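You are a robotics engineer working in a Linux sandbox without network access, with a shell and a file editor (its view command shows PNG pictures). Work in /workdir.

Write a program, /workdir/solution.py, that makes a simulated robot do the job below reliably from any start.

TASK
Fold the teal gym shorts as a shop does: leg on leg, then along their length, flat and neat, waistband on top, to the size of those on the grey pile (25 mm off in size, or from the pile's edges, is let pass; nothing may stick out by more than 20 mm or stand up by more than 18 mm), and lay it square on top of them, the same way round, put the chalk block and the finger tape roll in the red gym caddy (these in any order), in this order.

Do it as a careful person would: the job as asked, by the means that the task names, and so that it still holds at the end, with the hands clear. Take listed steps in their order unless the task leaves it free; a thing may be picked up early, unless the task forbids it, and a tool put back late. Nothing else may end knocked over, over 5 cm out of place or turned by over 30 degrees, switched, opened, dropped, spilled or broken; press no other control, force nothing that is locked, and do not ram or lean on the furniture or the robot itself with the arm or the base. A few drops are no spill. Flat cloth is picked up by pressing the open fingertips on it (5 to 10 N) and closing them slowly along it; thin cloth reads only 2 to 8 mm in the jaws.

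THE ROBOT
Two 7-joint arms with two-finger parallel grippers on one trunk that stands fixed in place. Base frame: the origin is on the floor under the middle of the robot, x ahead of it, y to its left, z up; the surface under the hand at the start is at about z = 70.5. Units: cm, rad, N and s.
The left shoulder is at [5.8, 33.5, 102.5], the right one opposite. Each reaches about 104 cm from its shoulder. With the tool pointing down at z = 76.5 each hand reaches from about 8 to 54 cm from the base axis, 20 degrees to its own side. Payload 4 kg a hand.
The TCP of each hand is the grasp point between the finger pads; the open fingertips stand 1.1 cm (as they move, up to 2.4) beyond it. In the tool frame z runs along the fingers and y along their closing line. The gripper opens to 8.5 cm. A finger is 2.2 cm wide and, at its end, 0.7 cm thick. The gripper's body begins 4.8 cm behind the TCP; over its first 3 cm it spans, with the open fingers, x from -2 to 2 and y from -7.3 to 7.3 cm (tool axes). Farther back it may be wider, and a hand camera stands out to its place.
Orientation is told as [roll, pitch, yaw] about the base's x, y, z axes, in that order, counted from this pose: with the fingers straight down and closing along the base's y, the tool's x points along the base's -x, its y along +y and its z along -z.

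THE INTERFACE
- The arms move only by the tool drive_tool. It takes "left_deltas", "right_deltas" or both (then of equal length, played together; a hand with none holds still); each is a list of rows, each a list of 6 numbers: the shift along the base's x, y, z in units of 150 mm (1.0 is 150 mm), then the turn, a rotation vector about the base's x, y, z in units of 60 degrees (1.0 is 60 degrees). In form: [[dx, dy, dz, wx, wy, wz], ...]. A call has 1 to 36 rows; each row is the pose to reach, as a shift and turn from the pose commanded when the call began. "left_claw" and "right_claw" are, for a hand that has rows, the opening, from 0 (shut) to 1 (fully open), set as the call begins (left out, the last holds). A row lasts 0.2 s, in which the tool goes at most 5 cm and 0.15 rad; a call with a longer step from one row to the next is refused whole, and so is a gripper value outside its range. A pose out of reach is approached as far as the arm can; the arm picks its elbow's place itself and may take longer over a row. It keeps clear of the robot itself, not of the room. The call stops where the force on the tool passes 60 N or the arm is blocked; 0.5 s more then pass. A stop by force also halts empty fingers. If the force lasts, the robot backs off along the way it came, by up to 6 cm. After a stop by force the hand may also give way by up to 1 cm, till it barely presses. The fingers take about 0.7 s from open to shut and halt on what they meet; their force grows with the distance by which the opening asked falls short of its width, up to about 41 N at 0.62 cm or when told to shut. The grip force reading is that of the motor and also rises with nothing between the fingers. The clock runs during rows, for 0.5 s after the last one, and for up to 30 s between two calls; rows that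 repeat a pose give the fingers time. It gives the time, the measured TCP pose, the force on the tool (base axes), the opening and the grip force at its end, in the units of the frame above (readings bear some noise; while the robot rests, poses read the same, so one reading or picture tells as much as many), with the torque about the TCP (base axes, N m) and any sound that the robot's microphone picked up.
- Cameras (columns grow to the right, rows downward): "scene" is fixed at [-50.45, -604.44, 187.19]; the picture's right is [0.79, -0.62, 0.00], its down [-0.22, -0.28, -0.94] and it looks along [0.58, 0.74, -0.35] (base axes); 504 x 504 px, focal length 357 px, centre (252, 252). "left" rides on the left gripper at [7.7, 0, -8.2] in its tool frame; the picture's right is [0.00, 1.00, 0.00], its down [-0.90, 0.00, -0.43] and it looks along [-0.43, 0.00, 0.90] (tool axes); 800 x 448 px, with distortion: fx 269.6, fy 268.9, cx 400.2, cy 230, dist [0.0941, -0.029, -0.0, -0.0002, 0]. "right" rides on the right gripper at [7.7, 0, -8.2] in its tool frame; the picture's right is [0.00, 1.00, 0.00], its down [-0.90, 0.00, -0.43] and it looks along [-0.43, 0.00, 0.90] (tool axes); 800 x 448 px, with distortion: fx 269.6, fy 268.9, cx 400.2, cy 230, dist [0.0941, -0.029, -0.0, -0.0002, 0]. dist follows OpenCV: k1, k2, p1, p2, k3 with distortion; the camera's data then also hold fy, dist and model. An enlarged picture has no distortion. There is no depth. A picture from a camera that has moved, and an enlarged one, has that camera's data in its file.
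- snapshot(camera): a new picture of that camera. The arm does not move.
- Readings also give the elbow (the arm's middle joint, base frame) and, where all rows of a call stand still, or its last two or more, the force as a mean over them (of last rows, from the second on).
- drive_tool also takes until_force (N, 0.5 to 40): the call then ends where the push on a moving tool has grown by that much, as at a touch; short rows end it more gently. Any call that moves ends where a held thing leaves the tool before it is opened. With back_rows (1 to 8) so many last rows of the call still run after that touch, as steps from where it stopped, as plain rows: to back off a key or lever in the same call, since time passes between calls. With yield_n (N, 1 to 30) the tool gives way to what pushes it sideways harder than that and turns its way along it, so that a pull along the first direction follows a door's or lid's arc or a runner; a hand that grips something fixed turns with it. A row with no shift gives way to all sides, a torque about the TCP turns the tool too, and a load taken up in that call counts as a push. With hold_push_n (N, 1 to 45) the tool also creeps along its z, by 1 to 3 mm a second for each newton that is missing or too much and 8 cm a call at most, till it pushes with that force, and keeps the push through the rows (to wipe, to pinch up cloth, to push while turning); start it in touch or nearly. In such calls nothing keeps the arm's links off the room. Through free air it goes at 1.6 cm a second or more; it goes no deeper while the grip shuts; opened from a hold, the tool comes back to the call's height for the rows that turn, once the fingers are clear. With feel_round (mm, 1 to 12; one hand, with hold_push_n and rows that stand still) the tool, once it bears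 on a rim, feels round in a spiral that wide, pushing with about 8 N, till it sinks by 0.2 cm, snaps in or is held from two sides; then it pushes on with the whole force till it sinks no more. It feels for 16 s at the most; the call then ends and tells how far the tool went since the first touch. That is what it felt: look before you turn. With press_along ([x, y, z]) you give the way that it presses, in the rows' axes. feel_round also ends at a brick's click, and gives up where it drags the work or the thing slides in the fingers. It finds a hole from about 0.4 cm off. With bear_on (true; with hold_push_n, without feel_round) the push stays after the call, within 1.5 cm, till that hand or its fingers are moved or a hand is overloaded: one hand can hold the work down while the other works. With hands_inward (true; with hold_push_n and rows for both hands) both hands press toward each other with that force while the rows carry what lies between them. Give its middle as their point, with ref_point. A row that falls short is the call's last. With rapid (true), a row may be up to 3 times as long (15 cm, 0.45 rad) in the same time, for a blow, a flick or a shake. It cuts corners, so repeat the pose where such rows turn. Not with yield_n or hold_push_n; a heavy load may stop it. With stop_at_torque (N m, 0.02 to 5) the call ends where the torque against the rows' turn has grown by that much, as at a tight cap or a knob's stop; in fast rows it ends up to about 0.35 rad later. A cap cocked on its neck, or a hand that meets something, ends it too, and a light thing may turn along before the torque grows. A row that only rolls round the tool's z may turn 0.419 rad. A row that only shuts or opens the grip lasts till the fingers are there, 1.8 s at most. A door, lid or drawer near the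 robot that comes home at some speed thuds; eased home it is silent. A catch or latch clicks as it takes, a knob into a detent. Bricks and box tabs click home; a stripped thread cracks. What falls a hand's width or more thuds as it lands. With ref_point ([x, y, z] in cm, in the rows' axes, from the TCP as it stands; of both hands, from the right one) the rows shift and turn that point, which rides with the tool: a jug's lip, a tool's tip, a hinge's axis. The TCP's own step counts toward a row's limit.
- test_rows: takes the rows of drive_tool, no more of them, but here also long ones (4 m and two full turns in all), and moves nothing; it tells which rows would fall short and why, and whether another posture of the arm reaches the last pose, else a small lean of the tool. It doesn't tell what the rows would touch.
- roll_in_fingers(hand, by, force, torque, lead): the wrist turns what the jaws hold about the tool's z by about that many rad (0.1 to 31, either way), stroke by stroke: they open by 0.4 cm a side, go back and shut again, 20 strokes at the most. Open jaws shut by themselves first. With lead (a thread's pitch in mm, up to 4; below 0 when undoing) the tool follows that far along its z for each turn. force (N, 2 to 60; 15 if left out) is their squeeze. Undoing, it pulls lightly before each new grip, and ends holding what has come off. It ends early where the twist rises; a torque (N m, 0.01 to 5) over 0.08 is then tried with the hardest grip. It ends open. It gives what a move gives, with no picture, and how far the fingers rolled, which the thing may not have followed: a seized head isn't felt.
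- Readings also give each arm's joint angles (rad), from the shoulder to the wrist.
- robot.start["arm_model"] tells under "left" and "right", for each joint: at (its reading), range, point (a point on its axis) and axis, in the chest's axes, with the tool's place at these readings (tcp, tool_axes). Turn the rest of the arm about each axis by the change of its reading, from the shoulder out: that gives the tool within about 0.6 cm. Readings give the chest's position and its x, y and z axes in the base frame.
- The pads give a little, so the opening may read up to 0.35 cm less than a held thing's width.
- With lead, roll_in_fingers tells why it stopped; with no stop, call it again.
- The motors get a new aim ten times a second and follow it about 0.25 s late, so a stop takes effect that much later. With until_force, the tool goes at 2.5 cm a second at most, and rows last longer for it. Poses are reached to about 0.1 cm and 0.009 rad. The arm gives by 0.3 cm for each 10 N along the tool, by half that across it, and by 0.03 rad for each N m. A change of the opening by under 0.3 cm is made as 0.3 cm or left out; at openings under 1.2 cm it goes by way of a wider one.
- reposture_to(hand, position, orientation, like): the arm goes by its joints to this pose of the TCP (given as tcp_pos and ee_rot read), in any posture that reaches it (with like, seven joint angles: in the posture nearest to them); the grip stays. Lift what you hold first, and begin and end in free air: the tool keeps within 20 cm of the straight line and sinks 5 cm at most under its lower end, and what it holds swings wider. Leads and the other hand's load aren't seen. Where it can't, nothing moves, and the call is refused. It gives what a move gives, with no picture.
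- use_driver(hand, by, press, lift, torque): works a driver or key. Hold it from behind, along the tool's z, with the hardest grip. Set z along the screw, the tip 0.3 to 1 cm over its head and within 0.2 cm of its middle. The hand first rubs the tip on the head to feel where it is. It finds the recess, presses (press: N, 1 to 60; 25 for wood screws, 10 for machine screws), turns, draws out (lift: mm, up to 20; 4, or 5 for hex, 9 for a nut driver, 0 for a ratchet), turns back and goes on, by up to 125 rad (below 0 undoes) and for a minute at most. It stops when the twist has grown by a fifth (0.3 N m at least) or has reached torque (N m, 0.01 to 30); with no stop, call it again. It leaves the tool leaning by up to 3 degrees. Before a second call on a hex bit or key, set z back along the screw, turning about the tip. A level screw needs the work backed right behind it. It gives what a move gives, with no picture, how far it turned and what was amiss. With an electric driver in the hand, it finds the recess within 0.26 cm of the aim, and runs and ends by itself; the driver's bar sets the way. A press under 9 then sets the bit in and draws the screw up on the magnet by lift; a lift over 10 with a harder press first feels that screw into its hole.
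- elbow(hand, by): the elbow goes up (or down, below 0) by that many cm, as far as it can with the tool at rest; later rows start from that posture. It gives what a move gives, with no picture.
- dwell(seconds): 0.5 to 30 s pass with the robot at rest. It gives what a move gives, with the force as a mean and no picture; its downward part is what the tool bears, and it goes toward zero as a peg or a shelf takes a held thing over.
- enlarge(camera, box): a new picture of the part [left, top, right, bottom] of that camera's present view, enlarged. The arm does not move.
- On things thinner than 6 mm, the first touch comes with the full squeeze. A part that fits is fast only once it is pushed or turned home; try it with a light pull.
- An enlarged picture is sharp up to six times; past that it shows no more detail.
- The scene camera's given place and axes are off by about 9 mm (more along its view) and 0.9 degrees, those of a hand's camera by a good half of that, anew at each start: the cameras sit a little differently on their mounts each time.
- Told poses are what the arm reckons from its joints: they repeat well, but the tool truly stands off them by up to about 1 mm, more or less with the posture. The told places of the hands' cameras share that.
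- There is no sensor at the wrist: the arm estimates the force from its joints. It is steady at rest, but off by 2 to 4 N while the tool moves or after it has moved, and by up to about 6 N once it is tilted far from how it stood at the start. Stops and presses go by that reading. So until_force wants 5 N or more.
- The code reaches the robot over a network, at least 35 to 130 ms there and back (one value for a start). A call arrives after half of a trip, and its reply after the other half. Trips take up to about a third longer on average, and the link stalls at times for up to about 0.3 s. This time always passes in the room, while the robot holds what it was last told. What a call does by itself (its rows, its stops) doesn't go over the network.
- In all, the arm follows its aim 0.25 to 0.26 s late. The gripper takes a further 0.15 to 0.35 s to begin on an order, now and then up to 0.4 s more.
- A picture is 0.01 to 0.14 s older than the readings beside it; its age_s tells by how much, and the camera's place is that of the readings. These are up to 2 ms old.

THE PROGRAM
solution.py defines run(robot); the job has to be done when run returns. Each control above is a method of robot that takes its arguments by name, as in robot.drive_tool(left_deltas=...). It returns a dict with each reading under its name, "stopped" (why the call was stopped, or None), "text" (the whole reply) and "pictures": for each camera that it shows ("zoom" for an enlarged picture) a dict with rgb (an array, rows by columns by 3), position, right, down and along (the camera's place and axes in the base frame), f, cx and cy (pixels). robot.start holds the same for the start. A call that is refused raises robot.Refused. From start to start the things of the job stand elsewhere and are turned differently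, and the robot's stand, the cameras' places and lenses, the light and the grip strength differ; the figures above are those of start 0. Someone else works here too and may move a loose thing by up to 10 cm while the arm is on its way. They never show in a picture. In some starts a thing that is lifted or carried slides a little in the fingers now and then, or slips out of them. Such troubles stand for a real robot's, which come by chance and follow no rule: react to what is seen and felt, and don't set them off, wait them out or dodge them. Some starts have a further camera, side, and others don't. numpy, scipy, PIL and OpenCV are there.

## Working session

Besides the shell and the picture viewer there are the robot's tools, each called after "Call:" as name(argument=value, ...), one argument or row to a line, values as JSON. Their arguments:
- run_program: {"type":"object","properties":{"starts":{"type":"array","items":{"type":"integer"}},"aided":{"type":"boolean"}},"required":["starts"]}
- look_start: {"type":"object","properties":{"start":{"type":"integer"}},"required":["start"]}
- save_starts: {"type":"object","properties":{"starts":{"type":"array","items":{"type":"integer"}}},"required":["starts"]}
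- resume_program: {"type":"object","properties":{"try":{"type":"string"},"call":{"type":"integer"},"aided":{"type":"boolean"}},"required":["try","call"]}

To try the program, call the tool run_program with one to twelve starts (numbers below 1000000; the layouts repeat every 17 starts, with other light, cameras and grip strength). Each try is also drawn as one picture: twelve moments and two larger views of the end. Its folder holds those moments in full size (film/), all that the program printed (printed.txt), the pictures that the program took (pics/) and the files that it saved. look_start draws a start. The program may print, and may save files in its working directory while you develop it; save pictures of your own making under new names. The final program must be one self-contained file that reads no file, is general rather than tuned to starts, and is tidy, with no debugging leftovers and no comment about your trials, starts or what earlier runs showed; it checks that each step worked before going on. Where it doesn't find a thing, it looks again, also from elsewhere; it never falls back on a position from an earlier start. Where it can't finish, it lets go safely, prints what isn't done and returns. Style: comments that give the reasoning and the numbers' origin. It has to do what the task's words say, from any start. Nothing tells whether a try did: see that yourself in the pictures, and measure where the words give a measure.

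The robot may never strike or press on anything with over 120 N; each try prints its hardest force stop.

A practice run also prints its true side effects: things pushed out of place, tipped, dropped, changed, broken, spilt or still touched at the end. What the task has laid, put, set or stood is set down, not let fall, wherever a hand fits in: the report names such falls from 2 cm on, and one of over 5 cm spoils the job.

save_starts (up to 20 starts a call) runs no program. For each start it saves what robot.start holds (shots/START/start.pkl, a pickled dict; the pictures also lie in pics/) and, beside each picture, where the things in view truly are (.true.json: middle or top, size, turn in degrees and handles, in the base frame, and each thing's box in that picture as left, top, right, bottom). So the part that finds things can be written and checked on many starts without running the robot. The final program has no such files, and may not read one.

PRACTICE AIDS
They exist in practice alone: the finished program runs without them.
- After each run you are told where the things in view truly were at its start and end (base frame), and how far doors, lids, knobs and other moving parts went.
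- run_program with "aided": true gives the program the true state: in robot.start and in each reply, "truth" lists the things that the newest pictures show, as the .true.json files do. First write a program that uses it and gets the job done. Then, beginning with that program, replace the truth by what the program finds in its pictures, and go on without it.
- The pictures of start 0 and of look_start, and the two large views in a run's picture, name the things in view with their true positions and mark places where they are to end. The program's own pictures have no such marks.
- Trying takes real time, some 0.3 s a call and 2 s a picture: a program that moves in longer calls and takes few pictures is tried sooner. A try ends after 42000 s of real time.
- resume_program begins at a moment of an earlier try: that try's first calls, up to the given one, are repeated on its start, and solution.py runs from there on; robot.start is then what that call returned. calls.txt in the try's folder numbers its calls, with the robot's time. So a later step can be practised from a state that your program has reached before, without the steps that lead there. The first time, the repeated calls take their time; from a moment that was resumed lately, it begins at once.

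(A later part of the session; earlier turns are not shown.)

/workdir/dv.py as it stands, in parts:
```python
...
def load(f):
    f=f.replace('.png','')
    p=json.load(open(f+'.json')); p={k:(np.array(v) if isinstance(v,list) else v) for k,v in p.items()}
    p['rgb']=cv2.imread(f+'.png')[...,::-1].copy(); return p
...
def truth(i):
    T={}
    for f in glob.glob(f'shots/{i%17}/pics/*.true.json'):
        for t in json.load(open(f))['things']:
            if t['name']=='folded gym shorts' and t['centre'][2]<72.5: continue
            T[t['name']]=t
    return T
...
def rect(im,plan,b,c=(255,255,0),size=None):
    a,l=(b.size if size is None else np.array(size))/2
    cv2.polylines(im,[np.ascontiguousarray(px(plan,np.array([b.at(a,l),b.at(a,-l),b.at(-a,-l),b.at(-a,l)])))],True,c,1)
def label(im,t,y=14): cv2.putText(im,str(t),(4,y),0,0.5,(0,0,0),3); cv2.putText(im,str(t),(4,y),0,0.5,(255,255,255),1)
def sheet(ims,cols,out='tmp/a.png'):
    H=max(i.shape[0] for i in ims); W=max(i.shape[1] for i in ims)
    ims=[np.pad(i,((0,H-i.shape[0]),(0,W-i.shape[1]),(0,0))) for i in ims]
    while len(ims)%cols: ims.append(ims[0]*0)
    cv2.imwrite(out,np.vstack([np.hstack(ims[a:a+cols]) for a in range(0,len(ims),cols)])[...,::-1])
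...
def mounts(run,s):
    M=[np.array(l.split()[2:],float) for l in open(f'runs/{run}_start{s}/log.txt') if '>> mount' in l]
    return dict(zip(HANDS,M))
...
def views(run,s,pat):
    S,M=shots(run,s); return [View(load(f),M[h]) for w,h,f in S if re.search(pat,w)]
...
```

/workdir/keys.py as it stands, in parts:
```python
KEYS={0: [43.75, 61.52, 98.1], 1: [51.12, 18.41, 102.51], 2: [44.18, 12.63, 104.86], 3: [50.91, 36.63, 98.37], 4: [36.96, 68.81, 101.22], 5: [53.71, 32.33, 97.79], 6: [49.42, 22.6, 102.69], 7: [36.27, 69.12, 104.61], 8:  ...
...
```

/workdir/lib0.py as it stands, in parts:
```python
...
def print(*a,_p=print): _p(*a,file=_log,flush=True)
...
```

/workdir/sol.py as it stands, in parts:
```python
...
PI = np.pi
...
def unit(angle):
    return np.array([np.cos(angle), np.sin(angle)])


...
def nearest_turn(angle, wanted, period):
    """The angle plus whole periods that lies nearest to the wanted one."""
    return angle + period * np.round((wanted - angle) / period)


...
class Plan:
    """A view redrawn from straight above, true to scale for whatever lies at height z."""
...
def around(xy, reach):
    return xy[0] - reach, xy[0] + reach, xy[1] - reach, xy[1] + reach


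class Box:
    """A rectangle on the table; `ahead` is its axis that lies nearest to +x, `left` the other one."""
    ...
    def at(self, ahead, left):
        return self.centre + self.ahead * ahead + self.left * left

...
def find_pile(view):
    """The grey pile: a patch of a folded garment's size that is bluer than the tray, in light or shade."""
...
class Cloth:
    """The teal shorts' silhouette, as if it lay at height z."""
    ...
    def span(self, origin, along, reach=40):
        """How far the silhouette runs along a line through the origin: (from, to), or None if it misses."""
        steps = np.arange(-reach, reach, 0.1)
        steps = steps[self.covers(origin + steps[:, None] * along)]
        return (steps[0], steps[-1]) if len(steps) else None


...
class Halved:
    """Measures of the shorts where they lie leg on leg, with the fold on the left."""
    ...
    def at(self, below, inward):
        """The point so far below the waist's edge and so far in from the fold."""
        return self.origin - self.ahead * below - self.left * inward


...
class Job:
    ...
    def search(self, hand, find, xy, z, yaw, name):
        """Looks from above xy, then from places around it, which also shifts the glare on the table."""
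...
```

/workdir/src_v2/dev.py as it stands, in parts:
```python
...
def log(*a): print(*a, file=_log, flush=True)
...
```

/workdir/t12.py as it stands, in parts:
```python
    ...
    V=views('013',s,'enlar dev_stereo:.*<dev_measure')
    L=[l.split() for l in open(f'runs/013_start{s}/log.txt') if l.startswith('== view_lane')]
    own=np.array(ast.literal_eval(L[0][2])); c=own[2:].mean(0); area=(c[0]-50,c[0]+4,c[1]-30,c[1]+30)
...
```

View /workdir/tmp/a1.png

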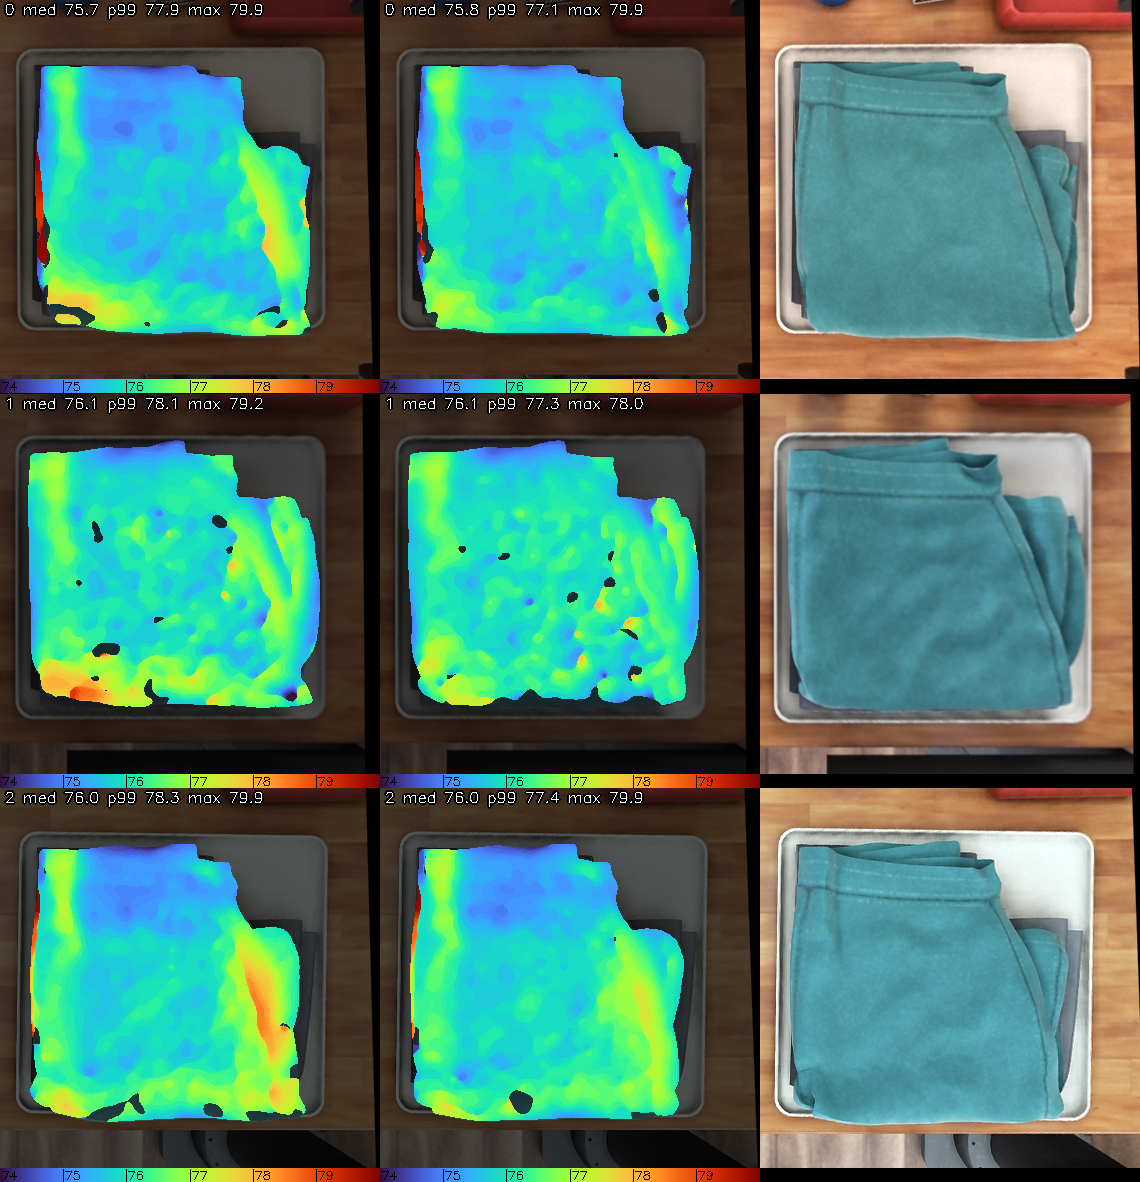

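```bash
cd /workdir; cat > t13.py <<'E'
from dv import *
import ast,os
for run in ('013','014','016'):
  for d in sorted(glob.glob(f'runs/{run}_start*'),key=lambda d:int(d.split('start')[1])):
    s=int(d.split('start')[1]); T=open(d+'/log.txt').read().split('\n')
    L=[l.split() for l in T if l.startswith('== view_lane')]; Pk=[l.split() for l in T if l.startswith('== view_pile')]
    if len(L)<2 or not Pk: continue
    try:
        V=views(run,s,'snaps view_lane'); h=Halved(Cloth(V[1],72))
        v=views(run,s,'snaps view_pile')[0]
    except Exception as e: print(run,s,e); continue
    own=np.array(ast.literal_eval(L[1][2]))[:,:2]; rel=(h.origin-own)@np.array([h.ahead,h.left]).T
    wid=[-(h.cloth.span(h.at(b,0),h.left) or (0,0))[0] for b in (20,26,32,38,43)]
    t=truth(s)['folded gym shorts']; turn=nearest_turn(np.radians(t['yaw']),0,PI/2); ax=np.array([unit(turn),unit(turn+PI/2)])
    o2=(np.array(ast.literal_eval(Pk[0][2]))[:,:2]-t['centre'][:2])@ax.T
    c=Cloth(v,75.6,around(t['centre'],35),8); O=(c.outline-t['centre'][:2])@ax.T
    side=lambda a,b:O[(O[:,0]>a)&(O[:,0]<b),1]
    var=[l for l in T if l.startswith('VAR')]
    print(run,s,'halved w',np.round(wid,1),'hem in',np.round(rel[:2,1],1),'| hem y',np.round(o2[:2,1],1),'x',np.round(o2[:2,0],1),'R nose %.1f mid %.1f hem %.1f L nose %.1f waist %.1f  x %.1f %.1f'%(side(-20,-9).min(),side(-9,-2).min(),side(-2,9).min(),side(-20,-7).max(),side(7,20).max(),O[:,0].min(),O[:,0].max()),var[0][6:] if var else '')
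E
python3 t13.py
```

```text
013 1 halved w [23.2 24.9 26.  26.9 26.4] hem in [24. 23.] | hem y [-8.5 -9.8] x [2.6 5.3] R nose -11.0 mid -11.8 hem -11.7 L nose 16.7 waist 16.9  x -13.2 15.0 -0.35 0.3 -0.61 6
013 2 halved w [25.3 26.3 27.4 28.  27.7] hem in [26.5 23.5] | hem y [-11.1 -11.8] x [2.1 3.5] R nose -12.1 mid -13.0 hem -13.0 L nose 17.0 waist 16.0  x -14.8 13.6 -0.7 0.3 -0.61 8.5
013 3 halved w [25.4 26.7 28.1 29.1 29.1] hem in [28.3 26.3] | hem y [-10.7 -11. ] x [2.5 5.1] R nose -12.5 mid -12.8 hem -12.6 L nose 16.4 waist 18.2  x -12.9 15.6 0 1.0 -0.61 6
013 4 halved w [25.6 26.3 27.6 28.7 28.2] hem in [27.6 26.4] | hem y [ -8.9 -11.6] x [3.9 3.9] R nose -12.0 mid -12.4 hem -12.4 L nose 16.5 waist 16.5  x -14.5 14.4 -0.35 1.0 -0.61 8.5
014 0 halved w [24.8 26.1 26.9 27.7 26.9] hem in [25.3 24.6] | hem y [-12.1 -12.6] x [1.4 3.6] R nose -12.7 mid -12.9 hem -13.0 L nose 15.7 waist 15.1  x -14.8 14.2 129 0.55 1.0 0.3 0.6 0
014 2 halved w [24.9 26.3 27.5 27.9 27.1] hem in [25.9 26. ] | hem y [-12.  -13.9] x [1.9 3.9] R nose -13.4 mid -14.7 hem -15.0 L nose 15.9 waist 15.6  x -14.6 14.5 132.5 0.8 1.0 0.3 0.6 1
014 3 halved w [25.2 26.4 27.7 28.4 28.3] hem in [27.5 25.5] | hem y [-10.9 -11. ] x [2.6 4.6] R nose -12.8 mid -13.4 hem -13.5 L nose 15.9 waist 16.1  x -14.2 14.5 129 0.55 1.3 0.3 9 1
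014 7 halved w [24.8 26.1 27.3 28.3 28.5] hem in [27.4 25.4] | hem y [ -9.2 -10. ] x [1.7 4. ] R nose -12.4 mid -12.6 hem -11.9 L nose 16.5 waist 16.3  x -14.5 13.8 129 0.85 1.0 1.0 9 0
014 10 halved w [24.4 25.5 26.2 26.7 26.4] hem in [25.3 22.7] | hem y [-10.6 -11. ] x [2.8 6.2] R nose -11.4 mid -12.2 hem -12.5 L nose 16.1 waist 15.1  x -14.6 14.8  129 0.85 1.3 1.0 0.6 2
014 11 halved w [24.4 25.6 26.6 27.  26.7] hem in [24.8 17.9] | hem y [-11.4  -7.7] x [2.8 7. ] R nose -12.6 mid -13.7 hem -13.9 L nose 15.2 waist 15.2  x -14.8 14.5  132.5 0.8 1.3 1.0 9 2
016 0 halved w [25.1 26.2 27.3 28.  28.3] hem in [27.2 25.8] | hem y [-12.2 -11.3] x [2.  3.6] R nose -12.2 mid -12.6 hem -12.8 L nose 15.7 waist 14.9  x -15.2 13.3 G 0 26.3 0.6
016 1 halved w [25.  26.7 27.9 28.6 28.8] hem in [28.1 28.5] | hem y [-12.  -11.6] x [6.4 8.3] R nose -12.5 mid -13.7 hem -13.8 L nose 16.1 waist 16.1  x -13.0 14.8 G 0 25.1 0.6
016 2 halved w [24.9 25.7 26.8 27.5 27.5] hem in [25.9 26.3] | hem y [ -9.  -10.6] x [2.  4.6] R nose -12.0 mid -11.6 hem -11.7 L nose 16.3 waist 15.5  x -14.8 13.9 G 0 27 0
016 3 halved w [26.  27.1 28.7 28.7 28.3] hem in [28.2 25.8] | hem y [-10.8 -13.3] x [4.5 4.7] R nose -13.2 mid -13.8 hem -13.9 L nose 16.4 waist 15.4  x -14.6 14.5 G 1 26.3 0.6
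016 4 halved w [25.5 26.5 28.2 29.  27.6] hem in [26.  28.6] | hem y [-12.4  -1.6] x [6.6 8.9] R nose -12.8 mid -13.8 hem -13.9 L nose 15.7 waist 17.4  x -12.8 16.8 G 1 25.1 0.6
016 5 halved w [25.4 26.4 28.4 27.7 25.3] hem in [23.7 20.8] | hem y [-10.4 -11.6] x [1.7 3.3] R nose -12.8 mid -13.0 hem -12.5 L nose 15.9 waist 16.3  x -15.0 13.8 G 1 27 0
016 9 halved w [25.5 26.3 28.1 29.6 27.2] hem in [26.1 29.5] | hem y [-11.4 -12.7] x [3.3 1.8] R nose -12.7 mid -13.1 hem -13.1 L nose 15.9 waist 15.0  x -15.0 14.5 G 3 26.3 0.6
016 10 halved w [25.5 26.  27.9 29.3 27.9] hem in [25.6 29.6] | hem y [-13.1 -14.4] x [2.9 1.5] R nose -12.3 mid -13.8 hem -14.2 L nose 16.0 waist 15.8  x -13.3 14.7  G 3 25.1 0.6
016 11 halved w [25.5 26.1 27.3 28.7 26.7] hem in [26.6 27.3] | hem y [-11.4 -14. ] x [2.5 2.3] R nose -11.8 mid -14.8 hem -14.9 L nose 15.8 waist 14.8  x -15.0 14.4  G 3 27 0
```

```bash
cd /workdir; cat > t14.py <<'E'
from dv import *
ims=[]
for s in range(12):
    run='016'
    T=open(f'runs/{run}_start{s}/log.txt').read().split('\n')
    t=truth(s)['folded gym shorts']; turn=nearest_turn(np.radians(t['yaw']),0,PI/2); ax=np.array([unit(turn),unit(turn+PI/2)])
    low=[x for f in glob.glob(f'shots/{s}/pics/*scene.true.json') for x in json.load(open(f))['things'] if x['name']=='folded gym shorts' and x['centre'][2]<72.5][0]
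    out=[]
    V=views(run,s,'snaps search.*<(survey|fold_onto)')
    for v in (V[0],V[-1]):
        b=find_pile(v)
        if b: out.append('%s %s %.1f'%(np.round((b.centre-t['centre'][:2])@ax.T,1),np.round(b.size,1),np.degrees(b.turn-turn)))
    print(s,out,'lower',np.round((np.array(low['centre'][:2])-t['centre'][:2])@ax.T,1),low['yaw']-t['yaw'],t['size'])
    if s in (0,1,2,3,9,10):
        P=Plan(V[-1],74.0,around(t['centre'],20),13); im=P.rgb.copy()
        tb=Box([t['centre'][:2]],turn); tb.size=np.array([27.8,31.7]); rect(im,P,tb,(255,0,0)); rect(im,P,find_pile(V[-1]),(255,255,0)); label(im,s); ims.append(im)
sheet(ims,3)
E
python3 t14.py
```

```text
0 ['[0.  0.6] [27.2 30.6] -2.0', '[-0.2  0.8] [27.2 30.2] -2.0'] lower [-0.8 -0.2] -3.0 [31.7, 27.8, 1.6]
1 ['[0.3 0.5] [27.8 30.2] -1.0', '[0.  0.9] [27.8 30.1] -1.6'] lower [-0.8 -0.2] -2.0 [31.7, 27.8, 1.6]
2 ['[0.4 0.2] [28.  30.8] 0.0', '[0.1 0.7] [27.3 30.1] -1.5'] lower [-0.8 -0.1] -2.0 [31.7, 27.8, 1.6]
3 ['[0.3 0.3] [28.  30.8] -0.8', '[0.  0.7] [27.8 30.6] -1.5'] lower [-0.8 -0.1] -3.0 [31.7, 27.8, 1.6]
4 ['[0.1 0.3] [27.4 30.4] -1.0', '[0.  0.7] [27.2 30. ] -1.0'] lower [-0.8 -0.3] -2.0 [31.7, 27.8, 1.6]
5 ['[0.2 0.2] [28.1 30.8] -0.6', '[-0.1  0.7] [27.7 30.5] -1.8'] lower [-0.9  0.4] -3.0 [31.7, 27.8, 1.6]
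6 ['[-0.1  0.4] [27.8 31. ] -2.0', '[0.1 0.2] [28.1 30.9] -0.6'] lower [-0.8 -0.2] -2.0 [31.7, 27.8, 1.6]
7 ['[-0.1  0.1] [28.  31.2] -2.0', '[0.  0.1] [27.  30.4] -2.0'] lower [-0.8 -0.2] -3.0 [31.7, 27.8, 1.6]
8 ['[0.4 0.2] [28.2 30.7] -0.5', '[0.4 0.2] [27.9 30.3] -0.5'] lower [-0.8 -0.1] -2.0 [31.7, 27.8, 1.6]
9 ['[0.3 0.2] [27.6 30.5] -1.1', '[0.1 0.6] [27.2 30. ] -1.8'] lower [-0.8  0.6] -2.0 [31.7, 27.8, 1.6]
10 ['[0.1 0.4] [27.6 30.6] -2.0', '[0.  0.8] [27.8 30.6] -2.0'] lower [-0.8 -0.2] -3.0 [31.7, 27.8, 1.6]
11 ['[-0.   0.3] [27.1 30.2] -1.6', '[-0.1  0.7] [27.4 30.1] -1.9'] lower [-0.8  0.2] -3.0 [31.7, 27.8, 1.6]
```

View /workdir/tmp/a.png

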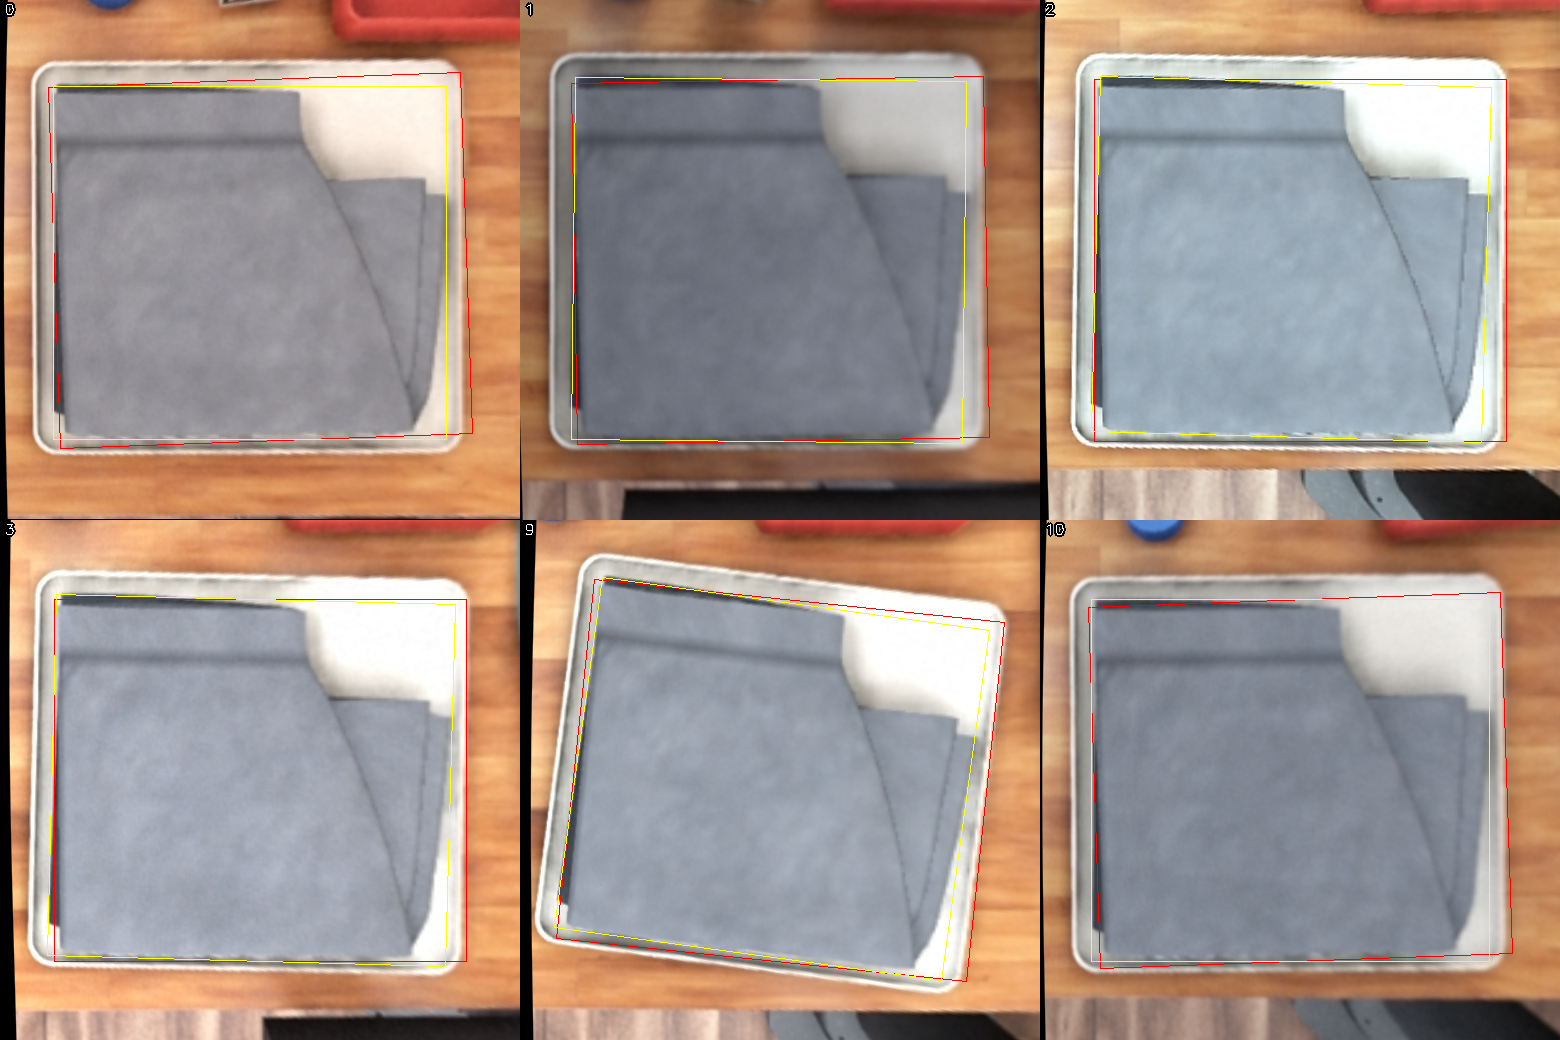

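```bash
cd /workdir; cut -c1-200 keys.py | head -8; ls runs/016_start0; grep -l "left the tool\|slip" runs/*/log.txt | head -20; grep -h "STOP" runs/01[346]_start*/log.txt | grep -v "dev_press\|draw_taut" | sed 's/ t=.*STOP/ STOP/' | cut -c1-150 | sort | uniq -c | sort -rn | head -20; cp -r src src_v3
```

```text
KEYS={0: [43.75, 61.52, 98.1], 1: [51.12, 18.41, 102.51], 2: [44.18, 12.63, 104.86], 3: [50.91, 36.63, 98.37], 4: [36.96, 68.81, 101.22], 5: [53.71, 32.33, 97.79], 6: [49.42, 22.6, 102.69], 7: [36.27,
def which(robot): return min(KEYS,key=lambda i:np.linalg.norm(np.array(KEYS[i])-robot.start['left_tcp_pos']))
calls.txt
film
film.png
log.txt
pics
printed.txt
solution.py
runs/009_start0/log.txt
runs/009_start2/log.txt
runs/009_start7/log.txt
runs/010_start3/log.txt
runs/014_start10/log.txt
runs/014_start11/log.txt
runs/016_start1/log.txt
runs/016_start11/log.txt
runs/016_start3/log.txt
runs/016_start5/log.txt
runs/016_start9/log.txt
      1 80 drive dev_main:1054 STOP stopped in row 2 (right hand): the held thing left the tool; the comma
      1 79 drive dev_main:1054 STOP stopped in row 2 (right hand): the held thing left the tool; the comma
      1 67 drive put:888<stow:919 STOP stopped in row 12 (left hand): the force on the tool changed by as muc
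      1 141 drive put:888<stow:919 STOP stopped in row 13 (left hand): the force on the tool changed by as muc
      1 140 drive put:888<stow:919 STOP stopped in row 14 (left hand): the force on the tool changed by as muc
      1 131 drive put:888<stow:919 STOP stopped in row 14 (left hand): the force on the tool changed by as muc
      1 126 drive put:888<stow:919 STOP stopped in row 14 (left hand): the force on the tool changed by as muc
      1 125 drive put:888<stow:919 STOP stopped in row 14 (left hand): the force on the tool changed by as muc
      1 116 drive put:888<stow:919 STOP stopped in row 14 (left hand): the force on the tool changed by as muc
      1 115 drive put:888<stow:919 STOP stopped in row 14 (left hand): the force on the tool changed by as muc
      1 107 drive release_thing:931<stow:924 STOP stopped in row 14 (left hand): the force on the tool changed by as muc
      1 106 drive put:888<stow:919 STOP stopped in row 14 (left hand): the force on the tool changed by as muc
      1 103 drive put:888<stow:919 STOP stopped in row 14 (left hand): the force on the tool changed by as muc
      1 101 drive put:888<stow:919 STOP stopped in row 14 (left hand): the force on the tool changed by as muc
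      1 100 drive put:888<stow:919 STOP stopped in row 14 (left hand): the force on the tool changed by as muc
```

```bash
cd /workdir; python3 -c "
exec(open('keys.py').read()); print(len(KEYS))"; grep -h -B1 -A1 "left the tool" runs/009_start{0,2,7}/log.txt runs/010_start3/log.txt | sed 's/q\[[^]]*\]//g' | cut -c1-210; grep -h -A42 "== view_pile" runs/014_start3/log.txt | tail -1 >/dev/null; grep -h "stow\|>> find_[ct]\|closing" runs/014_start3/log.txt | sed 's/q\[[^]]*\]//g' | cut -c1-150 | head -60
```

```text
17
patted t=117 l:[61.  37.8 75.8] w8.68 F[-3.  3. 11.] r:[37.  23.9 81.7] w8.51 F[ 0. -0. -0.] [[59.1,21.9,74.3],[54.8,24.4,74.2],[65.0,36.6,71.6],[59.2,28.3,76.8]] [62.9, 41.1, 75.3] 0.35 78.1
STOPPED stopped in row 2 (left hand): the held thing left the tool; the commanded pose is now the measured one
pat off t=118 l:[60.8 37.5 81.2] w8.51 F[1. 0. 1.] r:[37.  23.9 81.7] w8.51 F[-0. -0. -0.] [[59.1,21.9,74.3],[54.8,24.4,74.2],[64.9,36.6,71.5],[59.1,28.3,76.9]] [63.2, 41.1, 76.6] 0.35 79.1
--
patted t=110 l:[52.6 42.1 75.7] w8.64 F[-0. -0.  9.] r:[28.  29.3 81.6] w8.53 F[-1.  0.  1.] [[48.0,28.3,74.4],[45.5,38.3,74.9],[57.6,44.3,72.4],[53.2,35.3,75.2]] [55.2, 51.2, 76.9] 0.34 78.3
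STOPPED stopped in row 2 (left hand): the held thing left the tool; the commanded pose is now the measured one
pat off t=111 l:[52.5 42.  81.4] w8.53 F[ 0. -1.  2.] r:[28.  29.3 81.5] w8.53 F[-1.  0.  1.] [[48.0,28.3,74.4],[45.5,38.3,75.0],[57.7,44.6,72.3],[53.2,35.1,75.5]] [55.1, 51.9, 77.2] 0.34 78.7
--
patted t=113 l:[60.1 53.  75.9] w8.65 F[1. 0. 7.] r:[36.1 38.8 81.4] w8.51 F[-0.  1. -0.] [[54.4,35.8,74.3],[57.8,61.9,74.3],[64.7,65.2,72.4],[61.4,46.5,76.3]] [62.6, 63.0, 75.0] 0.4 77.5
STOPPED stopped in row 2 (left hand): the held thing left the tool; the commanded pose is now the measured one
pat off t=114 l:[60.  52.7 81.4] w8.49 F[ 2. -3.  1.] r:[36.2 38.8 81.4] w8.51 F[ 0.  1. -0.] [[54.4,35.8,74.3],[57.8,62.0,74.3],[64.7,65.3,72.4],[61.5,46.4,76.4]] [62.4, 63.1, 74.9] 0.4 77.7
--
  >> find_caddy Box([62.9 36.5] [12.  18.2] 0.0)
62 drive stow:841<dev_main:940 t=78 L[62.7 44.6 79.3] w4.61 g0 F[ 1 -1 0]  STOP stopped in row 8 (left hand): the held thing left the tool; the comman
Traceback (most recent call last):
--
    raise Failed("an arm was stopped on its way (%s)" % stopped)
<run_path>.Failed: an arm was stopped on its way (stopped in row 8 (left hand): the held thing left the tool; the commanded pose is now the measured one)

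  >> find_caddy Box([63.1 36.9] [11.6 17.8] 0.0)
  >> find_corner (array([35.5 , -0.75]), np.float64(0.13849330434262672), 1)
90 drive stow:903<dev_main:1061 t=157 L[ 59.1 50.6 104. ] w8.53 g0 F[1 0 0]  R[ 51.2 12.9 106. ] w8.53 g0 F[0 0 0] 
91 snaps-r see_caddy:837<stow:905
  >> find_caddy Box([62.9 36.9] [11.8 18.4] 0.0)
92 snaps-l search:583<stow:906
  >> find_chalk Box([64.69 52.01] [4.92 5.02] -31.0)
93 snaps-l stow:909<dev_main:1061
  >> find_tape Box([61.59 62.81] [4.8 5.7] 0.0)
94 drive search:582<stow:911 t=159 L[64.6 59.7 90. ] w8.53 g0 F[ 2 -1 -1] 
95 snaps-l search:583<stow:911
  >> find_chalk Box([64.79 51.96] [5.09 5.08] -31.4)
  >> closing_line (np.float64(0.9451450068148749), np.float64(-0.5485499318512512), 5.0)
96 drive pick:864<stow:918 t=161 L[64.9 51.9 79.9] w7.63 g0 F[ 2 0 -1] 
97 snaps-l pick:865<stow:918
  >> find_chalk Box([64.58 51.89] [5.01 5.01] -31.8)
98 drive pick:868<stow:918 t=165 L[64.8 52. 73.4] w7.63 g0 F[1 0 0] 
99 drive pick:869<stow:918 t=167 L[64.8 52. 73.4] w4.99 g45 F[1 0 0] 
100 drive pick:872<stow:918 t=168 L[64.8 52. 79.9] w4.99 g44 F[ 1 -1 -1] 
  >> find_caddy Box([63.1 36.7] [12.2 18.6] 0.0)
102 drive put:887<stow:919 t=170 L[63.1 32.9 79.7] w4.99 g45 F[2 1 0] 
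  >> find_caddy Box([62.7 36.3] [11.6 17.8] 0.0)
104 drive put:887<stow:919 t=171 L[62.7 32.3 79.8] w4.99 g45 F[1 0 0] 
  >> find_caddy Box([ 86.87 -51.82] [13.58 17.68] 21.0)
106 drive put:887<stow:919 t=177 L[70.3 6.1 79.9] w4.99 g45 F[ 1 0 -2]  !! left hand out of reach, approached as far as the arm can: row 12 (row 12: t
107 drive release_thing:931<stow:924 t=181 L[70.4 6.1 73.4] w4.99 g44 F[1 0 0]  STOP stopped in row 14 (left hand): the force on the tool changed by a
108 drive release_thing:932<stow:924 t=183 L[70.4 6. 73.4] w5.97 g0 F[1 0 0] 
109 drive release_thing:933<stow:924 t=185 L[70.3 6. 81.4] w5.97 g0 F[1 0 0] 
110 drive stow:903<dev_main:1061 t=187 L[70.9 4. 82.4] w8.53 g0 F[1 0 0]  R[ 51.9 9.9 106. ] w8.53 g0 F[-1 -1 0]  !! right hand out of reach, approach
    job.stow(CHALK,TAPE); job.stow(TAPE,CHALK)
  File "solution.py", line 903, in stow
```

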